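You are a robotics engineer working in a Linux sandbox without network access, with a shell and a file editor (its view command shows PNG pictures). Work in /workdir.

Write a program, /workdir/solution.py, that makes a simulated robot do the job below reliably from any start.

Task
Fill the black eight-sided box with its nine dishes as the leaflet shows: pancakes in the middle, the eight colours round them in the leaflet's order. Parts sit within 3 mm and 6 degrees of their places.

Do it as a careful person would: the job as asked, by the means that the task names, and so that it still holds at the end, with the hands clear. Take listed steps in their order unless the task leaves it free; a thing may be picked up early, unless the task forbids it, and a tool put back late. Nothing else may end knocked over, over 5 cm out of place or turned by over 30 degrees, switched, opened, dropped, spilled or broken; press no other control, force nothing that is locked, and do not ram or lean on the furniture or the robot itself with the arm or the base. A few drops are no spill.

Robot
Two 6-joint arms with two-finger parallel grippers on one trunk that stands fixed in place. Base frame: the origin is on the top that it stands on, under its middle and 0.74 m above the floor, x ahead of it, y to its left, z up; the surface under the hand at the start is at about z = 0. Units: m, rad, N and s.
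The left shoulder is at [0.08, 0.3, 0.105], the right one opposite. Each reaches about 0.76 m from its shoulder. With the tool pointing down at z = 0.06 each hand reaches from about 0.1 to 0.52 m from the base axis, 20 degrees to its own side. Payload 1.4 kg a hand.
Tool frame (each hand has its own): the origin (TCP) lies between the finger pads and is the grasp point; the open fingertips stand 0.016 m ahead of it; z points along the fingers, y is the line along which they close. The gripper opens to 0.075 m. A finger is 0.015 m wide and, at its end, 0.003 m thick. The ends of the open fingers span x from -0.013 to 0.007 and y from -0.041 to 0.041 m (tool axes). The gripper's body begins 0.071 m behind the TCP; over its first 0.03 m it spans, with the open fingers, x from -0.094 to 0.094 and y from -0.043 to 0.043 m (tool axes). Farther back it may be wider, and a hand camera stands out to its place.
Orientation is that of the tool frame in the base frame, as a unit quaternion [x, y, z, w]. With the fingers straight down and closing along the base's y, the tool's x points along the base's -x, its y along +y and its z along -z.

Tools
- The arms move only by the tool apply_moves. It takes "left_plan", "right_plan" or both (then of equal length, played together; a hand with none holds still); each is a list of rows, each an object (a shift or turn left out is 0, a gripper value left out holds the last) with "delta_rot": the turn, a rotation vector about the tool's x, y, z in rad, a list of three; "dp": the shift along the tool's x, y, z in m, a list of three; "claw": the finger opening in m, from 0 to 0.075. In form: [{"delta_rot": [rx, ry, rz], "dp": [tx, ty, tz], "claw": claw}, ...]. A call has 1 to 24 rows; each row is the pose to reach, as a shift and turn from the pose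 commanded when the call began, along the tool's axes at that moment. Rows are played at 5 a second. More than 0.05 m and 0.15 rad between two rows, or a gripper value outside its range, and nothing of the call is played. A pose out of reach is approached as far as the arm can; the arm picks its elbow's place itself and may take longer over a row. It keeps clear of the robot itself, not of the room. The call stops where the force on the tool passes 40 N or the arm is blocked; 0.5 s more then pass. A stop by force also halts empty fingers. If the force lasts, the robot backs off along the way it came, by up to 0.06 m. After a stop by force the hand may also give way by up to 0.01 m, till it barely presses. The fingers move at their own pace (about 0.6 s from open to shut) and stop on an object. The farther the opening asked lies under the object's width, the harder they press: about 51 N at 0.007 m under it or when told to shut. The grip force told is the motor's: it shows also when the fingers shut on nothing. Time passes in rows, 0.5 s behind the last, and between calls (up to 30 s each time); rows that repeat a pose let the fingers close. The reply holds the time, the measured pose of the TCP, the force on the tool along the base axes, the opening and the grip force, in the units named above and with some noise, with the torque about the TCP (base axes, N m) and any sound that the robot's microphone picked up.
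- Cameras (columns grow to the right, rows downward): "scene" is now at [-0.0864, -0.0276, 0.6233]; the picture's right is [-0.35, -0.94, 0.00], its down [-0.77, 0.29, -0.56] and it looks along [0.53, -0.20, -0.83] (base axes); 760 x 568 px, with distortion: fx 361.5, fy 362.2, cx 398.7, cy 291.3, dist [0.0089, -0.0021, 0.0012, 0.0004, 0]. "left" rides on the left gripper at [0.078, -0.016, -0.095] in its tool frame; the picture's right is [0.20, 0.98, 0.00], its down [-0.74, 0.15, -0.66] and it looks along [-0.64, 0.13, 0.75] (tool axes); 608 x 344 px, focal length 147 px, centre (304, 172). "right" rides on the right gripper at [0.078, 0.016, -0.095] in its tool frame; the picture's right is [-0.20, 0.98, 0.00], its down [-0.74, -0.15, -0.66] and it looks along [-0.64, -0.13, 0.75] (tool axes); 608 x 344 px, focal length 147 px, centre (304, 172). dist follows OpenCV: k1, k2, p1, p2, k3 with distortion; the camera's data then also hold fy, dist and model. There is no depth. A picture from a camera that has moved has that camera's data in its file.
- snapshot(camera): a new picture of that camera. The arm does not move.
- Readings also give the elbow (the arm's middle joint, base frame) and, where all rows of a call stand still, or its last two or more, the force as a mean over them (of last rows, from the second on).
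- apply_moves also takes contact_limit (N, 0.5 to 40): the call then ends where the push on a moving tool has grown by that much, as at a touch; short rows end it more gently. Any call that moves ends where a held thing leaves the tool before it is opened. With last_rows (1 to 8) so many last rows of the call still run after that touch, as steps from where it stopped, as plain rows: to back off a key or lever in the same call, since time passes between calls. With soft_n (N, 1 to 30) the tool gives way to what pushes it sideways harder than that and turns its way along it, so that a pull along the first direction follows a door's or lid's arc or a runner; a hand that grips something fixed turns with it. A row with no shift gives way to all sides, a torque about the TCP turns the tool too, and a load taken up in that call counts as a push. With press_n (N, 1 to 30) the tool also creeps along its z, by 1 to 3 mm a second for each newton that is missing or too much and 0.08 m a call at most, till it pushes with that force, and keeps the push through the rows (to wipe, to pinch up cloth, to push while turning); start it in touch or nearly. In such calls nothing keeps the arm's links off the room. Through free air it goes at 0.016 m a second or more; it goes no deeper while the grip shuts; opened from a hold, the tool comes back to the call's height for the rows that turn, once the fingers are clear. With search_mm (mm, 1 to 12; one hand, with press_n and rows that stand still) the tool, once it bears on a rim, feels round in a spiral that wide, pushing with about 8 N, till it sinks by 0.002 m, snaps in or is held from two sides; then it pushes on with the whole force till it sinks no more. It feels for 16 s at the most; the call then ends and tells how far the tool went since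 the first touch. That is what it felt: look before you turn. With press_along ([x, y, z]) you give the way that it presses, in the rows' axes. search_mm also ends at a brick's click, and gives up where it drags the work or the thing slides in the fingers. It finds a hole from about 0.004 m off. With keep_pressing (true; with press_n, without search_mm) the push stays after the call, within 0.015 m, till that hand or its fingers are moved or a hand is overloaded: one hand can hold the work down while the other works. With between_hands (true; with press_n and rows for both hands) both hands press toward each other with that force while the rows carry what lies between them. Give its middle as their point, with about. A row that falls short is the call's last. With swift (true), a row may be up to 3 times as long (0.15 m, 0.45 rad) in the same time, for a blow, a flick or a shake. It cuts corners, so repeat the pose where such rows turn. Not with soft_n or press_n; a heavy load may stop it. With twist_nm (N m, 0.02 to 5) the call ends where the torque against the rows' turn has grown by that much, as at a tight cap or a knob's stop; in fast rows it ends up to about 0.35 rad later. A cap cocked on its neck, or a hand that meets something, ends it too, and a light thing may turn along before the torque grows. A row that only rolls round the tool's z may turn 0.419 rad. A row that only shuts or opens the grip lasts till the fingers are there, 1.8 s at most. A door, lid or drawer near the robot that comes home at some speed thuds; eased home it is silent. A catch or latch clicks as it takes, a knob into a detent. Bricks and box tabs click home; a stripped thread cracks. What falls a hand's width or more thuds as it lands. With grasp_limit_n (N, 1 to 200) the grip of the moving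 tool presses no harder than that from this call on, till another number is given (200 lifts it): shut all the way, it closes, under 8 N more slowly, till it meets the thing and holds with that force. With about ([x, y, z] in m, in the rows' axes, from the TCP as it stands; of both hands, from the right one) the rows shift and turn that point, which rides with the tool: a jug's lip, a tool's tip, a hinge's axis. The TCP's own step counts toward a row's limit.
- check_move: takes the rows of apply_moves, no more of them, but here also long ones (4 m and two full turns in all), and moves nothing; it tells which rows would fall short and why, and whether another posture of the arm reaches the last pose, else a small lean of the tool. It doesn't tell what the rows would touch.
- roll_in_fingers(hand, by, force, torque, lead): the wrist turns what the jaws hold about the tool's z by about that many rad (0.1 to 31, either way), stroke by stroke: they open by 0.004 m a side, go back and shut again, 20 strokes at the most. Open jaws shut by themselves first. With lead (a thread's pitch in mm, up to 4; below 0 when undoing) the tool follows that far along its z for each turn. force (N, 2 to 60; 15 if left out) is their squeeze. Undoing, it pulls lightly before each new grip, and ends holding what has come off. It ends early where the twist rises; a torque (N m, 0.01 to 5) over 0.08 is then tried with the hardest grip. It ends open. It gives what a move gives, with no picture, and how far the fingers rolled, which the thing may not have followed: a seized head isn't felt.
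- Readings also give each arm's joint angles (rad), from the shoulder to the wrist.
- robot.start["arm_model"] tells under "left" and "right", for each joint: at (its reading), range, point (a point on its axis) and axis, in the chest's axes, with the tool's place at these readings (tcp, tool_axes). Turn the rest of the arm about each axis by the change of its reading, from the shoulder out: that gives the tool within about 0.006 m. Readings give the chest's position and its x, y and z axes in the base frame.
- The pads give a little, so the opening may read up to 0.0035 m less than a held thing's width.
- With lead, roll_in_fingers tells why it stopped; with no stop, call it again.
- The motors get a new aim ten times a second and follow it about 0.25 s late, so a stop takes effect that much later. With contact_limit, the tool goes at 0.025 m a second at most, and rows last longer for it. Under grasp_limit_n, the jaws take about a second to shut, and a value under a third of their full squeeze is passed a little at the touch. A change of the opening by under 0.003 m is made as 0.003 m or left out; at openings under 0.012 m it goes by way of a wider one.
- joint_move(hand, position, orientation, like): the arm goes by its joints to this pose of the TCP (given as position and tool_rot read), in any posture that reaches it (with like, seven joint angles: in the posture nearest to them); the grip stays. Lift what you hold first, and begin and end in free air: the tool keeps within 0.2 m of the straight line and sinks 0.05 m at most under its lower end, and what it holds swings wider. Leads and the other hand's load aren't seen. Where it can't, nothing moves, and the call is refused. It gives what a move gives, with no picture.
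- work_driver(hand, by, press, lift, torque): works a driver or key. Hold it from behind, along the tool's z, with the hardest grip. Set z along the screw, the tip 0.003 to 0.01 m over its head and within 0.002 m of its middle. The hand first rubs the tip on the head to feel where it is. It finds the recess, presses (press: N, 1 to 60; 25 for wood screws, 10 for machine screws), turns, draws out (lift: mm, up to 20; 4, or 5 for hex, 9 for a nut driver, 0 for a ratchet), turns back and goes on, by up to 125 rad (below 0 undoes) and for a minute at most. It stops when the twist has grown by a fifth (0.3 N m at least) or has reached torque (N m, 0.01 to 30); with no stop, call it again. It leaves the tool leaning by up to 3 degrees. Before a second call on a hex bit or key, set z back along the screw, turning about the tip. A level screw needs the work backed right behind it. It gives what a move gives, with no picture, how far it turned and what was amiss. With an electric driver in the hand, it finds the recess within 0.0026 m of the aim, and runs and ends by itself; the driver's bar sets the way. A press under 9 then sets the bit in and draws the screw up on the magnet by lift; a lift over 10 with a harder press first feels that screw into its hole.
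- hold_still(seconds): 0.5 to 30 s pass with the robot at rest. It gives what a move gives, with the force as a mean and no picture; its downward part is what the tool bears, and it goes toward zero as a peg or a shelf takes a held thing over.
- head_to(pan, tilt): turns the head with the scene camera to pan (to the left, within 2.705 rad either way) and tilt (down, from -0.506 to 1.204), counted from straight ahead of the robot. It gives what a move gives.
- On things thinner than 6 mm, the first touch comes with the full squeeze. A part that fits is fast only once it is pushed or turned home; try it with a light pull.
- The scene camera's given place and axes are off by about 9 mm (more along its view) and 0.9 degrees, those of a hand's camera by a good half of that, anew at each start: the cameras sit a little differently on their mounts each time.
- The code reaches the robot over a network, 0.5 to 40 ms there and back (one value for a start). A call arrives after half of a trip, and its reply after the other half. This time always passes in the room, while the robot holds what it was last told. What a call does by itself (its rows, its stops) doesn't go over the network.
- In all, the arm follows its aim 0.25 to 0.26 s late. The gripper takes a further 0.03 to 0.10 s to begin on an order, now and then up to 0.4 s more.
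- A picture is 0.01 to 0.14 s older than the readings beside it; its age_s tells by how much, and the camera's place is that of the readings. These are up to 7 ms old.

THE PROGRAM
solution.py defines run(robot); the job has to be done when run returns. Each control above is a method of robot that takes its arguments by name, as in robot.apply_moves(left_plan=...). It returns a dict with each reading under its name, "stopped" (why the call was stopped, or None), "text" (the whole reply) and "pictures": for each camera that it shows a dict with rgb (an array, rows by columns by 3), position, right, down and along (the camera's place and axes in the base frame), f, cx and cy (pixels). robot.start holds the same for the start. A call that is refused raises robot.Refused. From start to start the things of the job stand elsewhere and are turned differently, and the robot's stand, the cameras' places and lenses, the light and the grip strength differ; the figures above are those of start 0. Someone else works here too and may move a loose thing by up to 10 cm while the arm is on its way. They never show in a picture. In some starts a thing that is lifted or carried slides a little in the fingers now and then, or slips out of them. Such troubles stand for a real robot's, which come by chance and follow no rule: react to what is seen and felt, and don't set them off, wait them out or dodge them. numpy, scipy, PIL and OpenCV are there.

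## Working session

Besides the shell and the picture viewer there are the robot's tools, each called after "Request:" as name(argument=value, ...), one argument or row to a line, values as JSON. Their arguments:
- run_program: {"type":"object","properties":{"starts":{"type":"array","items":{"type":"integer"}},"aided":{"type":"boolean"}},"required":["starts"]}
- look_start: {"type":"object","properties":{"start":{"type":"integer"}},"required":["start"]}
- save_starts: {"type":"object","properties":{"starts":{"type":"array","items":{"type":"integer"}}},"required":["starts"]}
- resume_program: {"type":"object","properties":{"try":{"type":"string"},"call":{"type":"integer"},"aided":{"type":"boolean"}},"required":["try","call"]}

Start 0 reads:
t: 0.0
left_position: [0.3966, 0.2959, 0.115]
left_tool_rot: [0.0, 1.0, -0.002, -0.009]
left_force: [0.1, -0.1, -1.0]
left_torque: [-0.02, -0.02, 0.0]
left_width: 0.0749
left_gripper_force: 0.1
left_joint angles: [0.009, 0.442, 0.0, 1.326, 1.391, 1.566, 0.009]
left_elbow: [0.193, 0.2991, 0.344]
right_position: [0.2312, -0.5031, 0.1197]
right_tool_rot: [0.001, 1.0, -0.004, -0.004]
right_force: [0.1, 0.5, 0.4]
right_torque: [-0.03, -0.02, -0.01]
right_width: 0.0749
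right_gripper_force: 0.1
right_joint angles: [-0.75, 0.089, 0.0, 1.754, 1.299, 1.581, -0.749]
right_elbow: [0.0922, -0.3298, 0.368]
chest position: [-0.0, -0.0001, 0.1051]
chest axes: [[1.0, 0.0, 0.0], [0.0, 1.0, 0.0], [0.0, 0.0, 1.0]]
head pan, tilt: [-0.36, 0.97]
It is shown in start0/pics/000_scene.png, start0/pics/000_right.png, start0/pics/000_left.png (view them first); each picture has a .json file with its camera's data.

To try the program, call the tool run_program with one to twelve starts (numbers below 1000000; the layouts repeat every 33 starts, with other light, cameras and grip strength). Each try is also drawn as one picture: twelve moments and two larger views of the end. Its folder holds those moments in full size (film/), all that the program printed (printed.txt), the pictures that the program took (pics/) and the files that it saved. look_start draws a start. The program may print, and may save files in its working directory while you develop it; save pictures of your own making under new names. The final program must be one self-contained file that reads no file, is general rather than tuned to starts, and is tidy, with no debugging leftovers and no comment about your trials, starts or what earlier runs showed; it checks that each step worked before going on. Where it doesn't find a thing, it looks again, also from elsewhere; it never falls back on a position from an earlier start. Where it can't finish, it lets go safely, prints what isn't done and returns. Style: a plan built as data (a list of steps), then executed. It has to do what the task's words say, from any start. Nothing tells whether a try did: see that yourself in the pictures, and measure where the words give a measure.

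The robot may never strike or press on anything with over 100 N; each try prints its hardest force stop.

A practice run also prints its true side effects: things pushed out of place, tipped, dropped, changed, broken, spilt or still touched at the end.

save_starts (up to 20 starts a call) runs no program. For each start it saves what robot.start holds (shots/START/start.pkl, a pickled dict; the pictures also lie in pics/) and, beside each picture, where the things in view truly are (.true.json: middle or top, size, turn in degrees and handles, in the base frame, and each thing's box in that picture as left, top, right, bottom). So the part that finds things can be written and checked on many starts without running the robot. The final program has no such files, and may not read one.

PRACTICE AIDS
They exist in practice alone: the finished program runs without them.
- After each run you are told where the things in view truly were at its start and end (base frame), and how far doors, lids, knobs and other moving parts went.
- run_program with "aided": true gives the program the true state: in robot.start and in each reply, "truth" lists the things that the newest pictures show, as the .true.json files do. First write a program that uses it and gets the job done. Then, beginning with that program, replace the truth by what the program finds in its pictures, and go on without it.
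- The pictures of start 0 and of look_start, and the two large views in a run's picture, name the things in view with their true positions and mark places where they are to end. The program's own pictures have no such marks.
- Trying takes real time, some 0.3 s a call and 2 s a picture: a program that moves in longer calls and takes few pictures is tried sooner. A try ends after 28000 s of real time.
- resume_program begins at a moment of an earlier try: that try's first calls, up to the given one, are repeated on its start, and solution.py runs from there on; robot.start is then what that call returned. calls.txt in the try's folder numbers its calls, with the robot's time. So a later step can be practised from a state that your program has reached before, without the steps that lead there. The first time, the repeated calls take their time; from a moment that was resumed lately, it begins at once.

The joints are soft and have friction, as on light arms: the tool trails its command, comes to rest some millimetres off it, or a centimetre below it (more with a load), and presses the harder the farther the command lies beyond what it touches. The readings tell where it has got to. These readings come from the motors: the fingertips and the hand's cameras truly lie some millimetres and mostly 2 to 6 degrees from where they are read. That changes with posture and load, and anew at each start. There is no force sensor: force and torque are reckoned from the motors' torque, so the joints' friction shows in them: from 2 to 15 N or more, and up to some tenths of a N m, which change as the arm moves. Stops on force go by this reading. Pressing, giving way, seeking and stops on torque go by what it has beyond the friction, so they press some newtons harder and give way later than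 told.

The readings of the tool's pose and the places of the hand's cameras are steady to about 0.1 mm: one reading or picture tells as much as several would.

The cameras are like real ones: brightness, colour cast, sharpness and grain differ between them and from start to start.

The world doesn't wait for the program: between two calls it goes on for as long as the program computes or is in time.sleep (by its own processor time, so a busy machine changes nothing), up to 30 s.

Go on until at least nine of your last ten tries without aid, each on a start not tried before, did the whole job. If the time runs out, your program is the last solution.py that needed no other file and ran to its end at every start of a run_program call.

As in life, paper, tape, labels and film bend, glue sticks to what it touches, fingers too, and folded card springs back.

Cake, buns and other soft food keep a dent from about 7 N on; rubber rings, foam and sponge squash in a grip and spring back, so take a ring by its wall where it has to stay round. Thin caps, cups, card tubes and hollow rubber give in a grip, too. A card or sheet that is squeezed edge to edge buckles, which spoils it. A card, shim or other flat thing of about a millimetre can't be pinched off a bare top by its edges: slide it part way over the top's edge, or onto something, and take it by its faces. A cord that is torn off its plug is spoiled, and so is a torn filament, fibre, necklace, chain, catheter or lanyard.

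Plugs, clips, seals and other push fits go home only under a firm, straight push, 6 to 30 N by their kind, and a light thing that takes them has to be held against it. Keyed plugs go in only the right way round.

```bash
cd /workdir && ls -laR . | head -50 && cat start0/pics/*.json && nproc && free -g && python3 -c "import numpy, scipy, cv2, PIL; print(numpy.__version__, scipy.__version__, cv2.__version__, PIL.__version__)"
```

```text
.:
total 16
drwxr-xr-x  4 agent agent 4096 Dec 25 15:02 .
drwxr-xr-x 22 root  root  4096 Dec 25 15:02 ..
drwxr-xr-x  2 agent agent 4096 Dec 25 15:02 pics
drwxr-xr-x  3 agent agent 4096 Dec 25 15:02 start0

./pics:
total 8
drwxr-xr-x 2 agent agent 4096 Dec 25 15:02 .
drwxr-xr-x 4 agent agent 4096 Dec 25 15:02 ..

./start0:
total 12
drwxr-xr-x 3 agent agent 4096 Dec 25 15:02 .
drwxr-xr-x 4 agent agent 4096 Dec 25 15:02 ..
drwxr-xr-x 2 agent agent 4096 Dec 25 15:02 pics

./start0/pics:
total 1336
drwxr-xr-x 2 agent agent   4096 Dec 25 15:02 .
drwxr-xr-x 3 agent agent   4096 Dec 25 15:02 ..
-rw-r--r-- 1 agent agent    199 Jan  1  1970 000_left.json
-rw-r--r-- 1 agent agent 301517 Jan  1  1970 000_left.png
-rw-r--r-- 1 agent agent    199 Jan  1  1970 000_right.json
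-rw-r--r-- 1 agent agent 353501 Jan  1  1970 000_right.png
-rw-r--r-- 1 agent agent    278 Jan  1  1970 000_scene.json
-rw-r--r-- 1 agent agent 685780 Jan  1  1970 000_scene.png
{"position": [0.3195, 0.2801, 0.2112], "right": [-0.2028, 0.9792, -0.0025], "down": [0.7498, 0.1569, 0.6428], "along": [0.6298, 0.1286, -0.7661], "f": 146.7, "cx": 304.0, "cy": 172.0, "age_s": 0.029}{"position": [0.1545, -0.486, 0.2153], "right": [0.2057, 0.9786, -0.0091], "down": [0.7424, -0.1499, 0.653], "along": [0.6376, -0.1411, -0.7573], "f": 146.7, "cx": 304.0, "cy": 172.0, "age_s": 0.019}{"position": [-0.0864, -0.0276, 0.6233], "right": [-0.351, -0.9364, 0.0], "down": [-0.7729, 0.2897, -0.5645], "along": [0.5286, -0.1982, -0.8254], "f": 361.5, "cx": 398.7, "cy": 291.3, "fy": 362.2, "dist": [0.0089, -0.0021, 0.0012, 0.0004, 0], "model": "radial", "age_s": 0.032}2
               total        used        free      shared  buff/cache   available
Mem:               3           0           3           0           0           3
Swap:              0           0           0
2.3.5 1.16.1 4.12.0 12.3.0
```

View /workdir/start0/pics/000_scene.png

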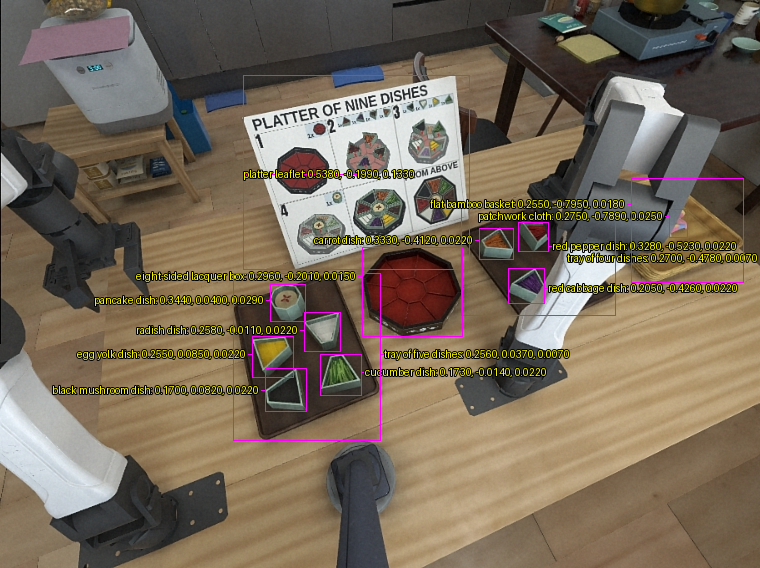

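View /workdir/start0/pics/000_right.png

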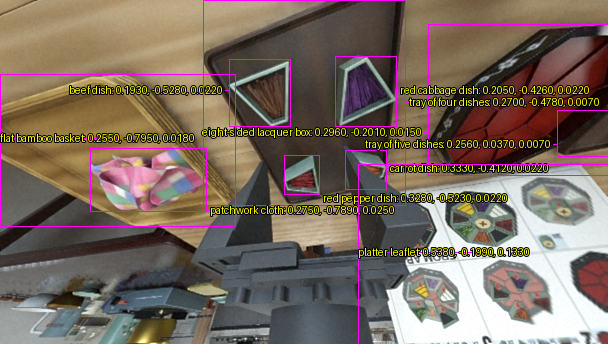

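View /workdir/start0/pics/000_left.png

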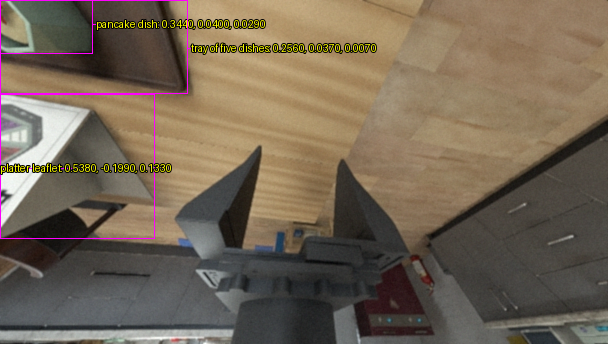

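Request:
save_starts(
  starts=[0,1,2,3,4,5,6,7,8,9,10,11,12,13,14,15,16,17,18,19],
)

```text
shots/0: start.pkl, pics/000_scene.true.json, pics/000_right.true.json, pics/000_left.true.json
shots/1: start.pkl, pics/000_scene.true.json, pics/000_right.true.json, pics/000_left.true.json
shots/2: start.pkl, pics/000_scene.true.json, pics/000_right.true.json, pics/000_left.true.json
shots/3: start.pkl, pics/000_scene.true.json, pics/000_right.true.json, pics/000_left.true.json
shots/4: start.pkl, pics/000_scene.true.json, pics/000_right.true.json, pics/000_left.true.json
shots/5: start.pkl, pics/000_scene.true.json, pics/000_right.true.json, pics/000_left.true.json
shots/6: start.pkl, pics/000_scene.true.json, pics/000_right.true.json, pics/000_left.true.json
shots/7: start.pkl, pics/000_scene.true.json, pics/000_right.true.json, pics/000_left.true.json
shots/8: start.pkl, pics/000_scene.true.json, pics/000_right.true.json, pics/000_left.true.json
shots/9: start.pkl, pics/000_scene.true.json, pics/000_right.true.json, pics/000_left.true.json
shots/10: start.pkl, pics/000_scene.true.json, pics/000_right.true.json, pics/000_left.true.json
shots/11: start.pkl, pics/000_scene.true.json, pics/000_right.true.json, pics/000_left.true.json
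shots/12: start.pkl, pics/000_scene.true.json, pics/000_right.true.json, pics/000_left.true.json
shots/13: start.pkl, pics/000_scene.true.json, pics/000_right.true.json, pics/000_left.true.json
shots/14: start.pkl, pics/000_scene.true.json, pics/000_right.true.json, pics/000_left.true.json
shots/15: start.pkl, pics/000_scene.true.json, pics/000_right.true.json, pics/000_left.true.json
shots/16: start.pkl, pics/000_scene.true.json, pics/000_right.true.json, pics/000_left.true.json
shots/17: start.pkl, pics/000_scene.true.json, pics/000_right.true.json, pics/000_left.true.json
shots/18: start.pkl, pics/000_scene.true.json, pics/000_right.true.json, pics/000_left.true.json
shots/19: start.pkl, pics/000_scene.true.json, pics/000_right.true.json, pics/000_left.true.json
```

Request:
look_start(
  start=1,
)

```text
t: 0.0
left_position: [0.397, 0.2958, 0.1153]
left_tool_rot: [0.0, 1.0, -0.003, -0.008]
left_force: [0.0, 0.3, -1.0]
left_torque: [0.01, -0.02, 0.03]
left_width: 0.075
left_gripper_force: 0.1
left_joint angles: [0.009, 0.442, 0.0, 1.325, 1.391, 1.562, 0.009]
left_elbow: [0.1931, 0.2989, 0.3441]
right_position: [0.3971, -0.2951, 0.1206]
right_tool_rot: [0.002, 1.0, 0.005, -0.015]
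right_force: [-1.3, -0.7, 0.1]
right_torque: [0.02, 0.01, 0.0]
right_width: 0.075
right_gripper_force: 0.0
right_joint angles: [0.007, 0.457, 0.0, 1.285, 1.429, 1.559, 0.01]
right_elbow: [0.1971, -0.299, 0.3421]
chest position: [-0.0002, -0.0, 0.1051]
chest axes: [[1.0, 0.0, 0.0], [0.0, 1.0, 0.0], [0.0, 0.0, 1.0]]
head pan, tilt: [-0.611, 0.89]
pictures: runs/002_start1/pics/000_scene.png, runs/002_start1/pics/000_right.png, runs/002_start1/pics/000_left.png
```

```bash
cd /workdir && ls -R shots/0 runs && cat shots/0/pics/000_scene.true.json && python3 -c "
import pickle
s=pickle.load(open('shots/0/start.pkl','rb'))
for k,v in s.items():
    if k=='pictures':
        for c,p in v.items(): print(c,{a:(b if a!='rgb' else b.shape) for a,b in p.items()})
    else: print(k,repr(v))
"
```

```text
runs:
002_start1

runs/002_start1:
pics

runs/002_start1/pics:
000_left.json
000_left.png
000_right.json
000_right.png
000_scene.json
000_scene.png

shots/0:
pics
start.pkl

shots/0/pics:
000_left.json
000_left.png
000_left.true.json
000_right.json
000_right.png
000_right.true.json
000_scene.json
000_scene.png
000_scene.true.json
{"time_s": 0.0, "things": [{"name": "eight-sided lacquer box", "centre": [0.296, -0.201, 0.015], "size": [0.19, 0.19, 0.029], "yaw": -9.0, "tilt": 0, "foot_top_z": [0.0, 0.029], "box": [362, 247, 462, 336]}, {"name": "carrot dish", "centre": [0.333, -0.412, 0.022], "size": [0.068, 0.055, 0.033], "yaw": 175.0, "tilt": 0, "foot_top_z": [0.005, 0.038], "box": [479, 228, 513, 259]}, {"name": "cucumber dish", "centre": [0.173, -0.014, 0.022], "size": [0.068, 0.055, 0.033], "yaw": 82.0, "tilt": 0, "foot_top_z": [0.005, 0.038], "box": [320, 354, 361, 395]}, {"name": "beef dish", "centre": [0.193, -0.528, 0.022], "size": [0.068, 0.055, 0.033], "yaw": 95.0, "tilt":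 0, "foot_top_z": [0.005, 0.038]}, {"name": "egg yolk dish", "centre": [0.255, 0.085, 0.022], "size": [0.068, 0.055, 0.033], "yaw": 7.0, "tilt": 0, "foot_top_z": [0.005, 0.038], "box": [252, 336, 293, 377]}, {"name": "red cabbage dish", "centre": [0.205, -0.426, 0.022], "size": [0.068, 0.055, 0.033], "yaw": -76.0, "tilt": 0, "foot_top_z": [0.005, 0.038], "box": [508, 268, 544, 303]}, {"name": "radish dish", "centre": [0.258, -0.011, 0.022], "size": [0.068, 0.055, 0.033], "yaw": -93.0, "tilt": 0, "foot_top_z": [0.005, 0.038], "box": [304, 312, 340, 351]}, {"name": "red pepper dish", "centre": [0.328, -0.523, 0.022], "size": [0.068, 0.055, 0.033], "yaw": -1.0, "tilt": 0, "foot_top_z": [0.005, 0.038], "box": [518, 222, 548, 251]}, {"name": "black mushroom dish", "centre": [0.17, 0.082, 0.022], "size": [0.068, 0.055, 0.033], "yaw": 177.0, "tilt": 0, "foot_top_z": [0.005, 0.038], "box": [265, 368, 306, 411]}, {"name": "pancake dish", "centre": [0.344, 0.04, 0.029], "size": [0.055, 0.055, 0.047], "yaw": -76.0, "tilt": 0, "foot_top_z": [0.005, 0.052], "box": [270, 284, 305, 321]}, {"name": "tray of four dishes", "centre": [0.27, -0.478, 0.007], "size": [0.21, 0.28, 0.013], "yaw": -86.0, "tilt": 0, "foot_top_z": [0.0, 0.013], "box": [461, 207, 615, 315]}, {"name": "patchwork cloth", "centre": [0.275, -0.789, 0.025], "corners": [[0.308, -0.699, 0.013], [0.23, -0.703, 0.006], [0.226, -0.862, 0.007], [0.297, -0.891, 0.02]], "top_z": 0.063, "own_corners": [[0.284, -0.803, 0.005], [0.268, -0.901, 0.008], [0.266, -0.769, 0.062], [0.23, -0.703, 0.006]], "lies_open": 0.15, "box": [669, 209, 687, 237]}, {"name": "tray of five dishes", "centre": [0.256, 0.037, 0.007], "size": [0.21, 0.28, 0.013], "yaw": -88.0, "tilt": 0, "foot_top_z": [0.0, 0.013], "box": [233, 273, 380, 440]}, {"name": "flat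 bamboo basket", "centre": [0.255, -0.795, 0.018], "size": [0.24, 0.24, 0.035], "yaw": -90.0, "tilt": 0, "foot_top_z": [0.0, 0.035], "box": [631, 178, 743, 282]}, {"name": "platter leaflet", "centre": [0.538, -0.199, 0.133], "size": [0.42, 0.193, 0.265], "yaw": -90.0, "tilt": 0, "foot_top_z": [0.0, 0.265], "box": [243, 75, 469, 269]}]}stopped None
text 't: 0.0\nleft_position: [0.3966, 0.2959, 0.115]\nleft_tool_rot: [0.0, 1.0, -0.002, -0.009]\nleft_force: [0.1, -0.1, -1.0]\nleft_torque: [-0.02, -0.02, 0.0]\nleft_width: 0.0749\nleft_gripper_force: 0.1\nleft_joint angles: [0.009, 0.442, 0.0, 1.326, 1.391, 1.566, 0.009]\nleft_elbow: [0.193, 0.2991, 0.344]\nright_position: [0.2312, -0.5031, 0.1197]\nright_tool_rot: [0.001, 1.0, -0.004, -0.004]\nright_force: [0.1, 0.5, 0.4]\nright_torque: [-0.03, -0.02, -0.01]\nright_width: 0.0749\nright_gripper_force: 0.1\nright_joint angles: [-0.75, 0.089, 0.0, 1.754, 1.299, 1.581, -0.749]\nright_elbow: [0.0922, -0.3298, 0.368]\nchest position: [-0.0, -0.0001, 0.1051]\nchest axes: [[1.0, 0.0, 0.0], [0.0, 1.0, 0.0], [0.0, 0.0, 1.0]]\nhead pan, tilt: [-0.36, 0.97]'
t 0.0
left_position [0.3966, 0.2959, 0.115]
left_tool_rot [0.0, 1.0, -0.002, -0.009]
left_force [0.1, -0.1, -1.0]
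left_torque [-0.02, -0.02, 0.0]
left_width 0.0749
left_gripper_force 0.1
left_joint angles [0.009, 0.442, 0.0, 1.326, 1.391, 1.566, 0.009]
left_elbow [0.193, 0.2991, 0.344]
right_position [0.2312, -0.5031, 0.1197]
right_tool_rot [0.001, 1.0, -0.004, -0.004]
right_force [0.1, 0.5, 0.4]
right_torque [-0.03, -0.02, -0.01]
right_width 0.0749
right_gripper_force 0.1
right_joint angles [-0.75, 0.089, 0.0, 1.754, 1.299, 1.581, -0.749]
right_elbow [0.0922, -0.3298, 0.368]
chest position [-0.0, -0.0001, 0.1051]
chest axes [[1.0, 0.0, 0.0], [0.0, 1.0, 0.0], [0.0, 0.0, 1.0]]
head pan, tilt [-0.36, 0.97]
scene {'position': array([-0.0864, -0.0276,  0.6233]), 'right': array([-0.351 , -0.9364,  0.    ]), 'down': array([-0.7729,  0.2897, -0.5645]), 'along': array([ 0.5286, -0.1982, -0.8254]), 'f': 361.5, 'cx': 398.7, 'cy': 291.3, 'fy': 362.2, 'dist': array([ 0.0089, -0.0021,  0.0012,  0.0004,  0.    ]), 'model': 'radial', 'age_s': 0.032, 'rgb': (568, 760, 3)}
right {'position': array([ 0.1545, -0.486 ,  0.2153]), 'right': array([ 0.2057,  0.9786, -0.0091]), 'down': array([ 0.7424, -0.1499,  0.653 ]), 'along': array([ 0.6376, -0.1411, -0.7573]), 'f': 146.7, 'cx': 304.0, 'cy': 172.0, 'age_s': 0.019, 'rgb': (344, 608, 3)}
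left {'position': array([0.3195, 0.2801, 0.2112]), 'right': array([-0.2028,  0.9792, -0.0025]), 'down': array([0.7498, 0.1569, 0.6428]), 'along': array([ 0.6298,  0.1286, -0.7661]), 'f': 146.7, 'cx': 304.0, 'cy': 172.0, 'age_s': 0.029, 'rgb': (344, 608, 3)}
arm_model {'left': {'at': [0.0082, 0.44157, 0.0, 1.3261, 1.39138, 1.56504, 0.00908], 'range': [[-2.58309, 3.01942], [-1.53589, 2.05949], [0.0, 0.0], [0.03491, 3.05433], [-1.53589, 1.53589], [0.03491, 3.10669], [-2.05949, 2.05949]], 'point': [[0.06, 0.3, -0.0409], [0.08, 0.2998, 0.0], [0.08, 0.2998, 0.0], [0.1928, 0.2989, 0.2387], [0.4448, 0.2968, 0.2496], [0.483, 0.2965, 0.175], [0.4429, 0.2966, 0.1403]], 'axis': [[0.0, 0.0, -1.0], [0.0083, 1.0, 0.0], [0.0, 0.0, 0.0], [0.0083, 1.0, 0.0], [0.0083, 1.0, 0.0], [0.9998, -0.0083, -0.0174], [0.0174, 0.0056, 0.9998]], 'slides': [False, False, False, False, False, False, False], 'tcp': [0.3966, 0.2959, 0.0101], 'tool_axes': [[-0.9998, -0.0008, 0.0175], [-0.0009, 1.0, -0.0056], [-0.0174, -0.0056, -0.9998]]}, 'right': {'at': [-0.75014, 0.08971, 0.0, 1.75371, 1.29783, 1.58092, -0.74822], 'range': [[-2.58309, 3.01942], [-1.53589, 2.05949], [0.0, 0.0], [0.03491, 3.05433], [-1.53589, 1.53589], [0.03491, 3.10669], [-2.05949, 2.05949]], 'point': [[0.06, -0.3, -0.0409], [0.0746, -0.3136, 0.0], [0.0746, -0.3136, 0.0], [0.0919, -0.3297, 0.263], [0.2764, -0.5016, 0.2548], [0.3053, -0.5286, 0.1808], [0.2762, -0.5019, 0.1455]], 'axis': [[0.0, 0.0, 1.0], [0.6818, 0.7316, 0.0], [0.0, 0.0, 0.0], [0.6818, 0.7316, 0.0], [0.6818, 0.7316, 0.0], [-0.7316, 0.6818, -0.0005], [-0.0065, -0.0077, -0.9999]], 'slides': [False, False, False, False, False, False, False], 'tcp': [0.2313, -0.5029, 0.0148], 'tool_axes': [[-1.0, 0.0019, 0.0065], [0.0018, 1.0, -0.0078], [-0.0065, -0.0077, -0.9999]]}}
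```

View /workdir/runs/002_start1/pics/000_scene.png

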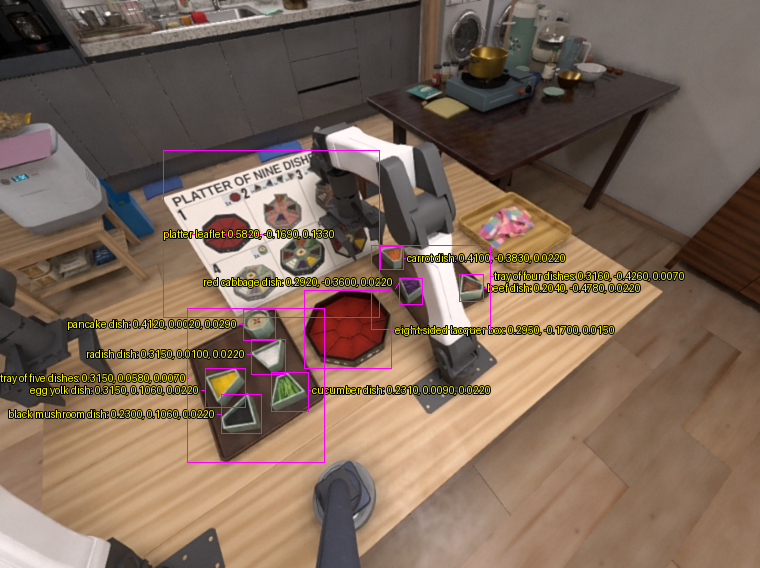

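```bash
cd /workdir && mkdir -p tmp && python3 -c "
import pickle, json, numpy as np, cv2
ims=[]
for i in range(20):
    s=pickle.load(open(f'shots/{i}/start.pkl','rb'))
    ims.append(s['pictures']['scene']['rgb'])
    t=json.load(open(f'shots/{i}/pics/000_scene.true.json'))
    print(i, s['head pan, tilt'], s['left_position'], s['right_position'], s['chest position'], s['pictures']['scene']['position'], s['pictures']['scene']['f'], s['pictures']['left']['f'],ims[-1].shape)
    print('   ', '; '.join(f\"{x['name'][:9]} {x['centre'][0]:.3f},{x['centre'][1]:.3f},{x.get('yaw')}\" for x in t['things']))
im=np.vstack([np.hstack([cv2.resize(ims[r*3+c],(660,493),interpolation=cv2.INTER_AREA) for c in range(3)]) for r in range(3)])
cv2.imwrite('tmp/a.png',im[...,::-1])
"
```

```text
0 [-0.36, 0.97] [0.3966, 0.2959, 0.115] [0.2312, -0.5031, 0.1197] [-0.0, -0.0001, 0.1051] [-0.0864 -0.0276  0.6233] 361.5 146.7 (568, 760, 3)
    eight-sid 0.296,-0.201,-9.0; carrot di 0.333,-0.412,175.0; cucumber  0.173,-0.014,82.0; beef dish 0.193,-0.528,95.0; egg yolk  0.255,0.085,7.0; red cabba 0.205,-0.426,-76.0; radish di 0.258,-0.011,-93.0; red peppe 0.328,-0.523,-1.0; black mus 0.170,0.082,177.0; pancake d 0.344,0.040,-76.0; tray of f 0.270,-0.478,-86.0; patchwork 0.275,-0.789,None; tray of f 0.256,0.037,-88.0; flat bamb 0.255,-0.795,-90.0; platter l 0.538,-0.199,-90.0
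1 [-0.611, 0.89] [0.397, 0.2958, 0.1153] [0.3971, -0.2951, 0.1206] [-0.0002, -0.0, 0.1051] [-0.0911 -0.0482  0.6298] 309.9 146.7 (568, 760, 3)
    eight-sid 0.295,-0.170,-90.0; carrot di 0.410,-0.383,-108.0; cucumber  0.231,0.009,80.0; beef dish 0.204,-0.478,-47.0; egg yolk  0.315,0.106,5.0; red cabba 0.292,-0.360,-17.0; radish di 0.315,0.010,-95.0; red peppe 0.367,-0.479,-10.0; black mus 0.230,0.106,175.0; pancake d 0.412,0.002,-150.0; tray of f 0.316,-0.426,-95.0; platter l 0.582,-0.169,-91.0; tray of f 0.315,0.058,-90.0
2 [-0.447, 0.969] [0.3968, 0.2956, 0.1274] [0.399, -0.2956, 0.127] [-0.0002, -0.0001, 0.1051] [-0.0889 -0.034   0.6235] 359.7 146.7 (568, 760, 3)
    eight-sid 0.295,-0.170,-90.0; carrot di 0.390,-0.363,10.0; cucumber  0.213,0.033,-106.0; beef dish 0.231,-0.478,39.0; egg yolk  0.317,0.110,1.0; red cabba 0.258,-0.357,126.0; radish di 0.309,0.015,-99.0; red peppe 0.402,-0.484,75.0; black mus 0.232,0.117,171.0; pancake d 0.422,0.087,87.0; platter l 0.587,-0.234,-93.0; tray of f 0.317,-0.430,-89.0; tray of f 0.313,0.062,-94.0
3 [-0.602, 1.016] [0.3975, 0.2956, 0.105] [0.2093, -0.5163, 0.12] [0.0001, -0.0001, 0.1048] [-0.0978 -0.0427  0.6198] 408.6 146.7 (568, 760, 3)
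    eight-sid 0.245,-0.220,-90.0; carrot di 0.325,-0.412,-80.0; cucumber  0.179,-0.038,84.0; beef dish 0.228,-0.527,170.0; egg yolk  0.256,0.064,9.0; red cabba 0.221,-0.400,-148.0; radish di 0.263,-0.032,-91.0; red peppe 0.325,-0.508,-5.0; black mus 0.172,0.058,179.0; pancake d 0.348,0.023,-74.0; tray of f 0.270,-0.460,-90.0; patchwork 0.275,-0.789,None; flat bamb 0.255,-0.795,-90.0; tray of f 0.260,0.016,-86.0
4 [-0.585, 1.016] [0.3951, 0.2961, 0.1151] [0.3969, -0.2957, 0.1208] [-0.0, 0.0001, 0.105] [-0.0972 -0.0417  0.6198] 372.1 146.7 (568, 760, 3)
    eight-sid 0.246,-0.211,-86.0; carrot di 0.296,-0.406,-119.0; cucumber  0.158,-0.038,84.0; beef dish 0.218,-0.497,69.0; egg yolk  0.363,0.053,13.0; radish di 0.252,-0.024,-97.0; red peppe 0.338,-0.516,-157.0; black mus 0.187,0.067,6.0; pancake d 0.333,-0.031,149.0; platter l 0.535,-0.226,-93.0; tray of f 0.264,-0.458,-95.0; tray of f 0.254,0.024,-92.0
5 [-0.447, 1.089] [0.3943, 0.296, 0.1199] [0.3962, -0.2955, 0.1249] [-0.0, 0.0001, 0.1049] [-0.0972 -0.0302  0.6145] 400.8 146.7 (568, 760, 3)
    eight-sid 0.246,-0.192,-98.0; carrot di 0.325,-0.412,-80.0; cucumber  0.176,-0.004,80.0; beef dish 0.198,-0.511,-98.0; egg yolk  0.261,0.092,5.0; red cabba 0.187,-0.408,-163.0; radish di 0.260,-0.004,-95.0; red peppe 0.325,-0.508,-5.0; black mus 0.163,0.079,-3.0; pancake d 0.339,0.062,89.0; platter l 0.525,-0.218,-89.0; tray of f 0.270,-0.460,-90.0; tray of f 0.261,0.044,-90.0
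6 [-0.23, 0.92] [0.3979, 0.2955, 0.1232] [0.2565, -0.4815, 0.1194] [-0.0001, 0.0001, 0.1052] [-0.08   -0.0188  0.6274] 355.8 146.7 (568, 760, 3)
    eight-sid 0.296,-0.173,-90.0; carrot di 0.405,-0.385,105.0; cucumber  0.236,0.018,78.0; beef dish 0.260,-0.466,-18.0; egg yolk  0.368,0.120,-167.0; red cabba 0.208,-0.369,-170.0; radish di 0.321,0.015,-97.0; red peppe 0.373,-0.469,1.0; black mus 0.239,0.114,173.0; pancake d 0.418,0.005,85.0; tray of f 0.313,-0.427,-84.0; tray of f 0.323,0.063,-92.0; patchwork 0.325,-0.739,None; flat bamb 0.305,-0.745,-90.0; platter l 0.588,-0.096,-87.0
7 [-0.4, 1.073] [0.3951, 0.2965, 0.1089] [0.3979, -0.2948, 0.1289] [-0.0, -0.0002, 0.105] [-0.0946 -0.0276  0.6156] 346.9 146.7 (568, 760, 3)
    eight-sid 0.356,-0.206,8.0; carrot di 0.424,-0.410,99.0; cucumber  0.231,0.006,80.0; beef dish 0.238,-0.535,-55.0; egg yolk  0.316,0.102,5.0; red cabba 0.314,-0.404,121.0; radish di 0.315,0.006,-95.0; red peppe 0.375,-0.508,-5.0; black mus 0.231,0.103,175.0; pancake d 0.421,0.123,-111.0; platter l 0.598,-0.286,-90.0; tray of f 0.320,-0.460,-90.0; tray of f 0.316,0.054,-90.0
8 [-0.183, 0.972] [0.3971, 0.2956, 0.1148] [0.3966, -0.2967, 0.1208] [-0.0002, -0.0001, 0.1052] [-0.0828 -0.0143  0.6231] 355.0 146.7 (568, 760, 3)
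    eight-sid 0.296,-0.169,-92.0; carrot di 0.374,-0.374,-78.0; cucumber  0.226,0.034,103.0; beef dish 0.267,-0.474,-168.0; egg yolk  0.318,0.120,9.0; red cabba 0.245,-0.357,-97.0; radish di 0.420,0.129,138.0; red peppe 0.401,-0.485,57.0; black mus 0.233,0.114,179.0; pancake d 0.430,0.031,64.0; tray of f 0.321,-0.424,-88.0; platter l 0.592,-0.201,-90.0; tray of f 0.321,0.072,-86.0
9 [-0.241, 0.941] [0.3973, 0.2963, 0.1153] [0.3966, -0.296, 0.1207] [-0.0002, -0.0001, 0.105] [-0.0815 -0.0193  0.6257] 387.8 146.7 (568, 760, 3)
    eight-sid 0.295,-0.170,-90.0; carrot di 0.411,-0.357,9.0; cucumber  0.222,0.022,76.0; beef dish 0.272,-0.450,-169.0; egg yolk  0.313,0.112,1.0; red cabba 0.271,-0.354,96.0; radish di 0.306,0.016,-99.0; red peppe 0.382,-0.449,-4.0; black mus 0.229,0.118,171.0; pancake d 0.414,0.013,132.0; tray of f 0.326,-0.402,-89.0; platter l 0.592,-0.153,-91.0; tray of f 0.310,0.064,-94.0
10 [-0.26, 0.927] [0.3975, 0.2958, 0.1148] [0.3972, -0.2957, 0.1206] [-0.0002, 0.0001, 0.1051] [-0.081  -0.0211  0.6269] 299.1 146.7 (568, 760, 3)
    eight-sid 0.288,-0.176,-81.0; carrot di 0.357,-0.388,-86.0; cucumber  0.234,0.015,80.0; beef dish 0.260,-0.477,-169.0; egg yolk  0.319,0.111,5.0; red cabba 0.256,-0.371,-78.0; radish di 0.319,0.015,-95.0; red peppe 0.370,-0.476,-4.0; black mus 0.234,0.112,175.0; pancake d 0.407,0.063,-78.0; tray of f 0.314,-0.428,-89.0; platter l 0.583,-0.185,-92.0; tray of f 0.319,0.063,-90.0
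11 [-0.632, 1.101] [0.3937, 0.2959, 0.1159] [0.2204, -0.5094, 0.1197] [0.0, 0.0, 0.105] [-0.1045 -0.0406  0.6136] 330.8 146.7 (568, 760, 3)
    eight-sid 0.237,-0.225,-101.0; carrot di 0.345,-0.422,-88.0; cucumber  0.178,-0.014,79.0; beef dish 0.222,-0.521,-169.0; egg yolk  0.265,0.080,4.0; red cabba 0.176,-0.420,-97.0; radish di 0.263,-0.016,-96.0; red peppe 0.371,-0.523,30.0; black mus 0.180,0.082,174.0; pancake d 0.360,0.022,-127.0; tray of f 0.276,-0.473,-89.0; patchwork 0.275,-0.789,None; tray of f 0.264,0.032,-91.0; flat bamb 0.255,-0.795,-90.0; platter l 0.546,-0.227,-87.0
12 [-0.36, 1.11] [0.3966, 0.2961, 0.1251] [0.3992, -0.2969, 0.1273] [-0.0001, 0.0001, 0.1048] [-0.0962 -0.024   0.6131] 318.5 146.7 (568, 760, 3)
    eight-sid 0.264,-0.199,169.0; carrot di 0.325,-0.412,-80.0; cucumber  0.176,-0.011,84.0; beef dish 0.200,-0.519,-84.0; egg yolk  0.255,0.090,9.0; radish di 0.328,-0.007,22.0; red peppe 0.325,-0.508,-5.0; black mus 0.170,0.085,179.0; pancake d 0.338,0.120,-176.0; platter l 0.536,-0.225,-89.0; tray of f 0.270,-0.460,-90.0; tray of f 0.258,0.043,-86.0
13 [-0.33, 1.127] [0.3979, 0.2963, 0.1149] [0.3969, -0.296, 0.1205] [-0.0, -0.0, 0.1049] [-0.0969 -0.0216  0.6119] 314.8 146.7 (568, 760, 3)
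    eight-sid 0.290,-0.180,-97.0; carrot di 0.404,-0.356,143.0; cucumber  0.271,0.026,16.0; beef dish 0.265,-0.458,-170.0; egg yolk  0.319,0.116,-1.0; red cabba 0.301,-0.371,165.0; radish di 0.408,0.121,-10.0; red peppe 0.418,-0.455,56.0; black mus 0.234,0.125,169.0; pancake d 0.402,0.039,38.0; tray of f 0.320,-0.410,-90.0; platter l 0.597,-0.156,-93.0; tray of f 0.314,0.069,-96.0
14 [-0.353, 1.122] [0.3962, 0.2962, 0.1149] [0.3986, -0.2955, 0.1206] [0.0001, -0.0001, 0.105] [-0.0971 -0.0232  0.6122] 321.8 146.7 (568, 760, 3)
    eight-sid 0.294,-0.218,-87.0; carrot di 0.322,-0.521,-80.0; cucumber  0.216,-0.014,76.0; beef dish 0.211,-0.516,-40.0; egg yolk  0.332,0.074,15.0; red cabba 0.365,-0.386,-96.0; radish di 0.300,-0.020,-99.0; red peppe 0.414,-0.518,1.0; black mus 0.207,0.078,93.0; pancake d 0.406,-0.027,-144.0; platter l 0.602,-0.269,-91.0; tray of f 0.313,-0.454,-90.0; tray of f 0.304,0.028,-93.0
15 [-0.414, 1.051] [0.398, 0.2958, 0.1146] [0.3985, -0.2959, 0.1199] [0.0001, -0.0001, 0.1051] [-0.0934 -0.0292  0.6172] 322.6 146.7 (568, 760, 3)
    eight-sid 0.295,-0.170,-90.0; carrot di 0.406,-0.364,62.0; cucumber  0.239,0.009,81.0; beef dish 0.309,-0.470,82.0; egg yolk  0.322,0.106,6.0; red cabba 0.304,-0.342,169.0; radish di 0.331,0.026,-3.0; red peppe 0.409,-0.471,-44.0; black mus 0.237,0.105,176.0; pancake d 0.425,0.099,146.0; tray of f 0.317,-0.405,-90.0; platter l 0.600,-0.235,-89.0; tray of f 0.323,0.059,-89.0
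16 [-0.337, 1.002] [0.3971, 0.2957, 0.1226] [0.3975, -0.2966, 0.1262] [-0.0002, -0.0, 0.1051] [-0.0879 -0.0253  0.6209] 404.2 146.7 (568, 760, 3)
    eight-sid 0.246,-0.234,-89.0; carrot di 0.352,-0.412,128.0; cucumber  0.169,-0.025,79.0; beef dish 0.212,-0.526,-170.0; egg yolk  0.255,0.070,4.0; red cabba 0.211,-0.430,95.0; radish di 0.353,0.093,122.0; red peppe 0.347,-0.540,57.0; black mus 0.170,0.072,174.0; pancake d 0.357,-0.015,-137.0; platter l 0.552,-0.153,-89.0; tray of f 0.267,-0.478,-90.0; tray of f 0.255,0.022,-91.0
17 [-0.482, 1.037] [0.3987, 0.2962, 0.1152] [0.3965, -0.2965, 0.1216] [0.0, -0.0, 0.1049] [-0.0945 -0.0342  0.6183] 312.2 146.7 (568, 760, 3)
    eight-sid 0.280,-0.195,-83.0; carrot di 0.322,-0.405,-79.0; cucumber  0.167,-0.004,77.0; beef dish 0.177,-0.497,177.0; egg yolk  0.282,0.108,176.0; radish di 0.251,-0.008,-98.0; red peppe 0.299,-0.518,29.0; black mus 0.189,0.086,24.0; pancake d 0.348,-0.028,-73.0; platter l 0.549,-0.216,-92.0; tray of f 0.268,-0.454,-89.0; tray of f 0.254,0.040,-93.0
18 [-0.227, 0.981] [0.397, 0.2957, 0.1151] [0.3975, -0.2954, 0.1204] [0.0001, 0.0001, 0.105] [-0.084  -0.0175  0.6225] 354.2 146.7 (568, 760, 3)
    eight-sid 0.283,-0.170,165.0; carrot di 0.345,-0.361,117.0; cucumber  0.235,0.022,80.0; beef dish 0.253,-0.465,-173.0; egg yolk  0.410,0.011,164.0; red cabba 0.235,-0.359,-46.0; radish di 0.320,0.022,-95.0; red peppe 0.408,-0.490,74.0; black mus 0.235,0.118,175.0; pancake d 0.419,0.104,34.0; tray of f 0.310,-0.420,-93.0; platter l 0.588,-0.195,-93.0; tray of f 0.320,0.070,-90.0
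19 [-0.576, 1.126] [0.3986, 0.2963, 0.1145] [0.2118, -0.5163, 0.1202] [-0.0, 0.0, 0.1049] [-0.104  -0.0364  0.612 ] 360.3 146.7 (568, 760, 3)
    eight-sid 0.247,-0.233,-89.0; carrot di 0.271,-0.415,-158.0; cucumber  0.175,-0.030,82.0; beef dish 0.162,-0.528,-82.0; egg yolk  0.256,0.069,7.0; red cabba 0.165,-0.411,93.0; radish di 0.260,-0.027,-93.0; red peppe 0.325,-0.535,-41.0; black mus 0.158,0.079,105.0; pancake d 0.353,-0.008,170.0; tray of f 0.265,-0.466,-90.0; patchwork 0.275,-0.789,None; flat bamb 0.255,-0.795,-90.0; tray of f 0.258,0.021,-88.0; platter l 0.540,-0.314,-93.0
```

View /workdir/tmp/a.png

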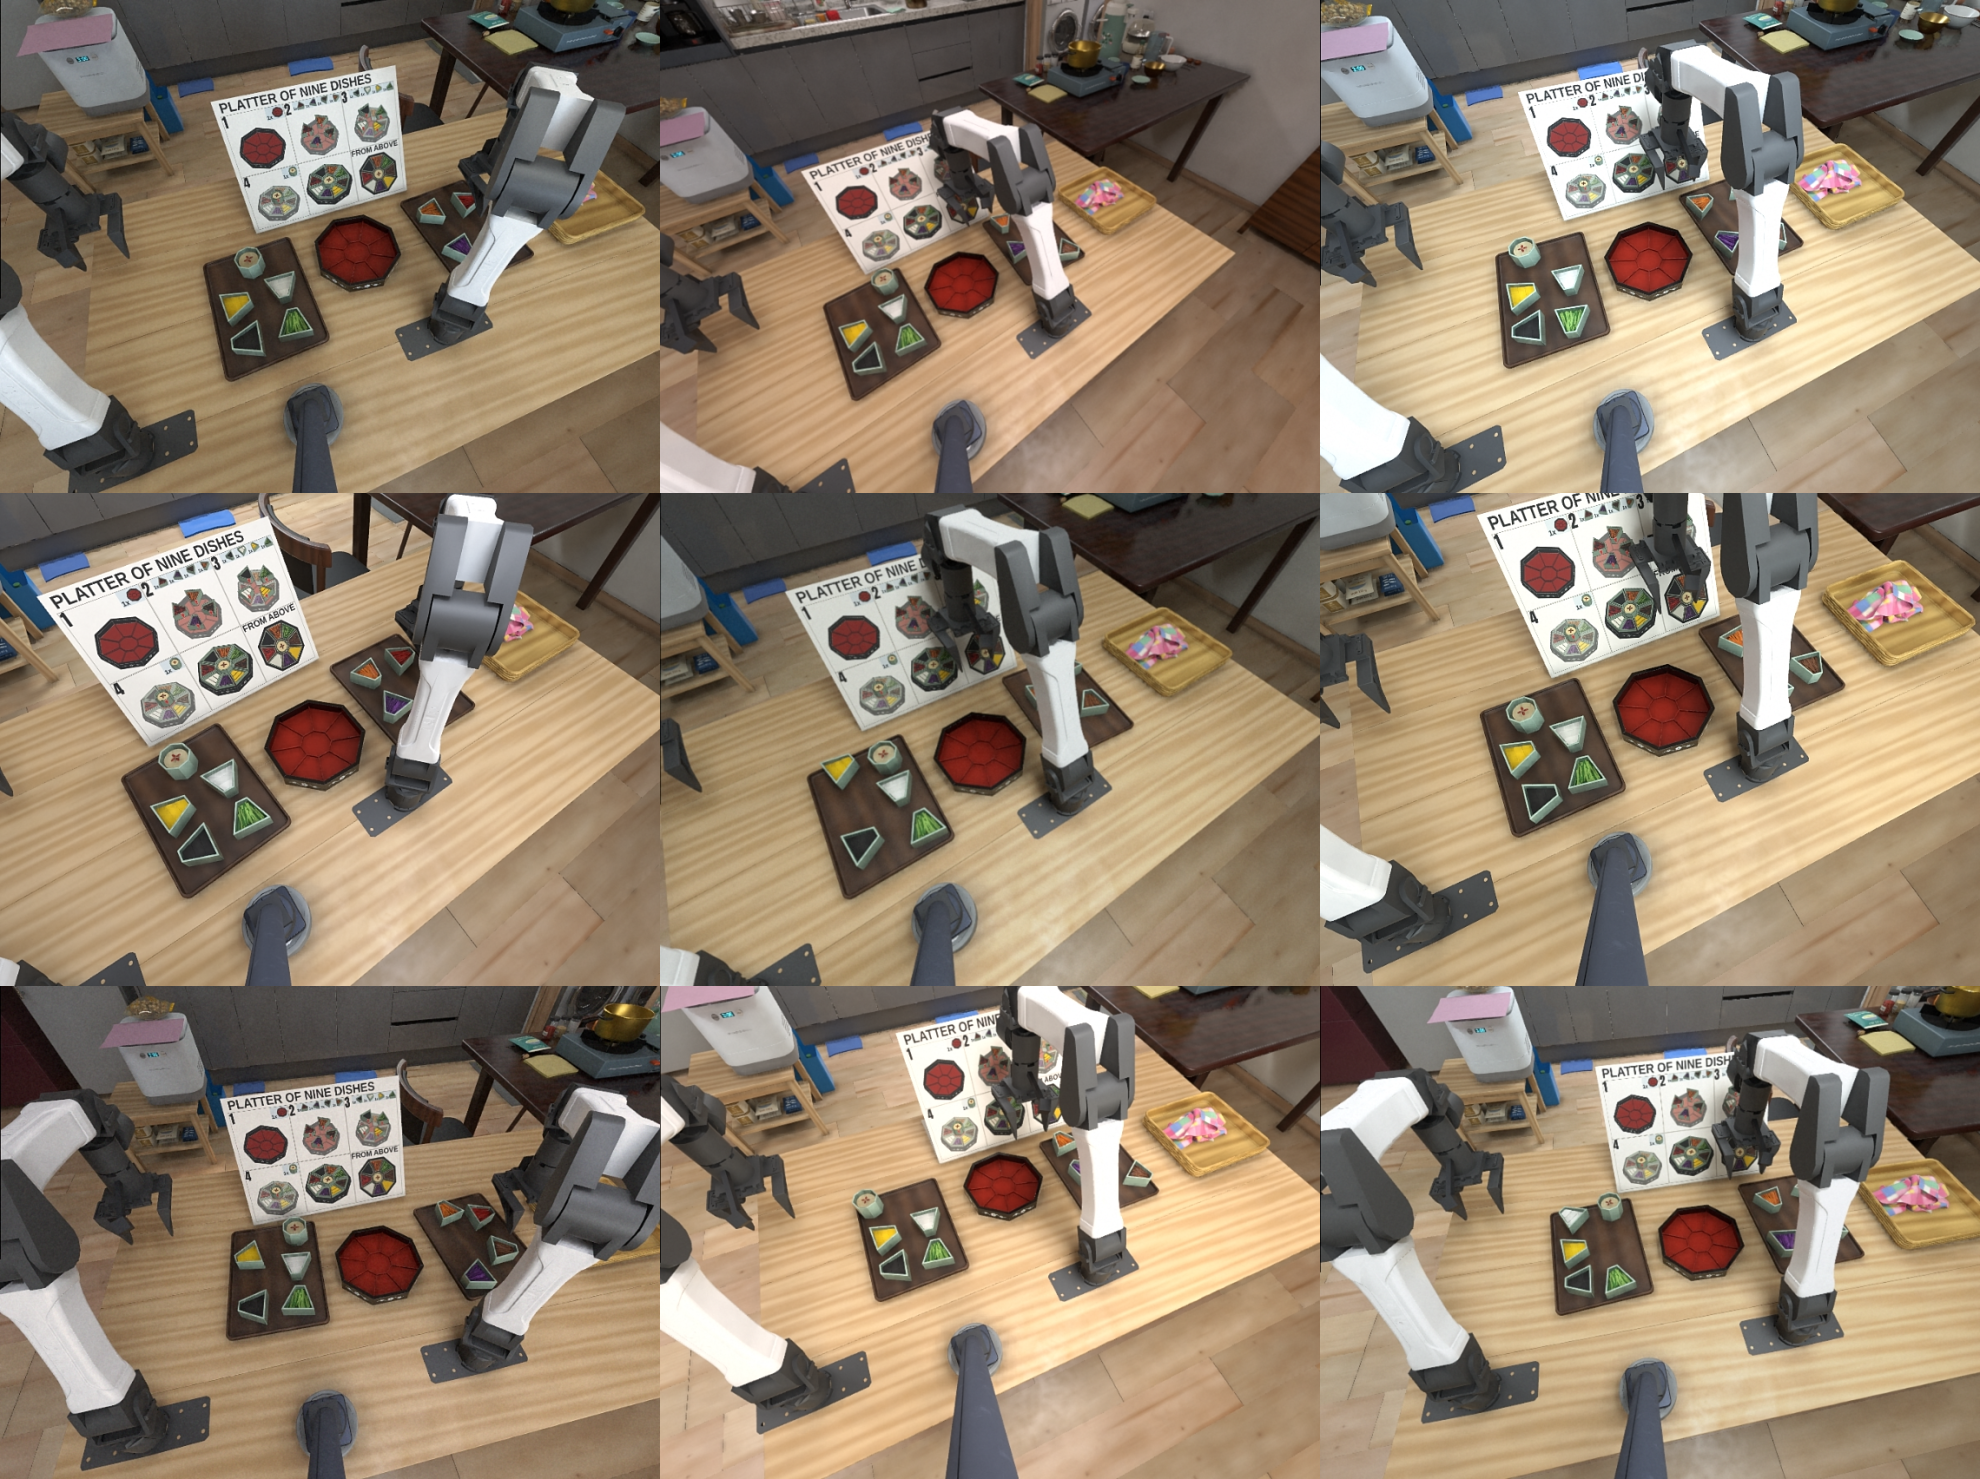

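```bash
cd /workdir && python3 -c "
import pickle, json, numpy as np, cv2
s=pickle.load(open('shots/3/start.pkl','rb'))
im=s['pictures']['scene']['rgb']
c=im[20:300,50:380]
cv2.imwrite('tmp/a.png',cv2.resize(c,None,fx=4,fy=4,interpolation=cv2.INTER_CUBIC)[...,::-1])
c=im[220:470,130:440]
cv2.imwrite('tmp/b.png',cv2.resize(c,None,fx=4,fy=4,interpolation=cv2.INTER_CUBIC)[...,::-1])
"
```

```text
(no output)
```

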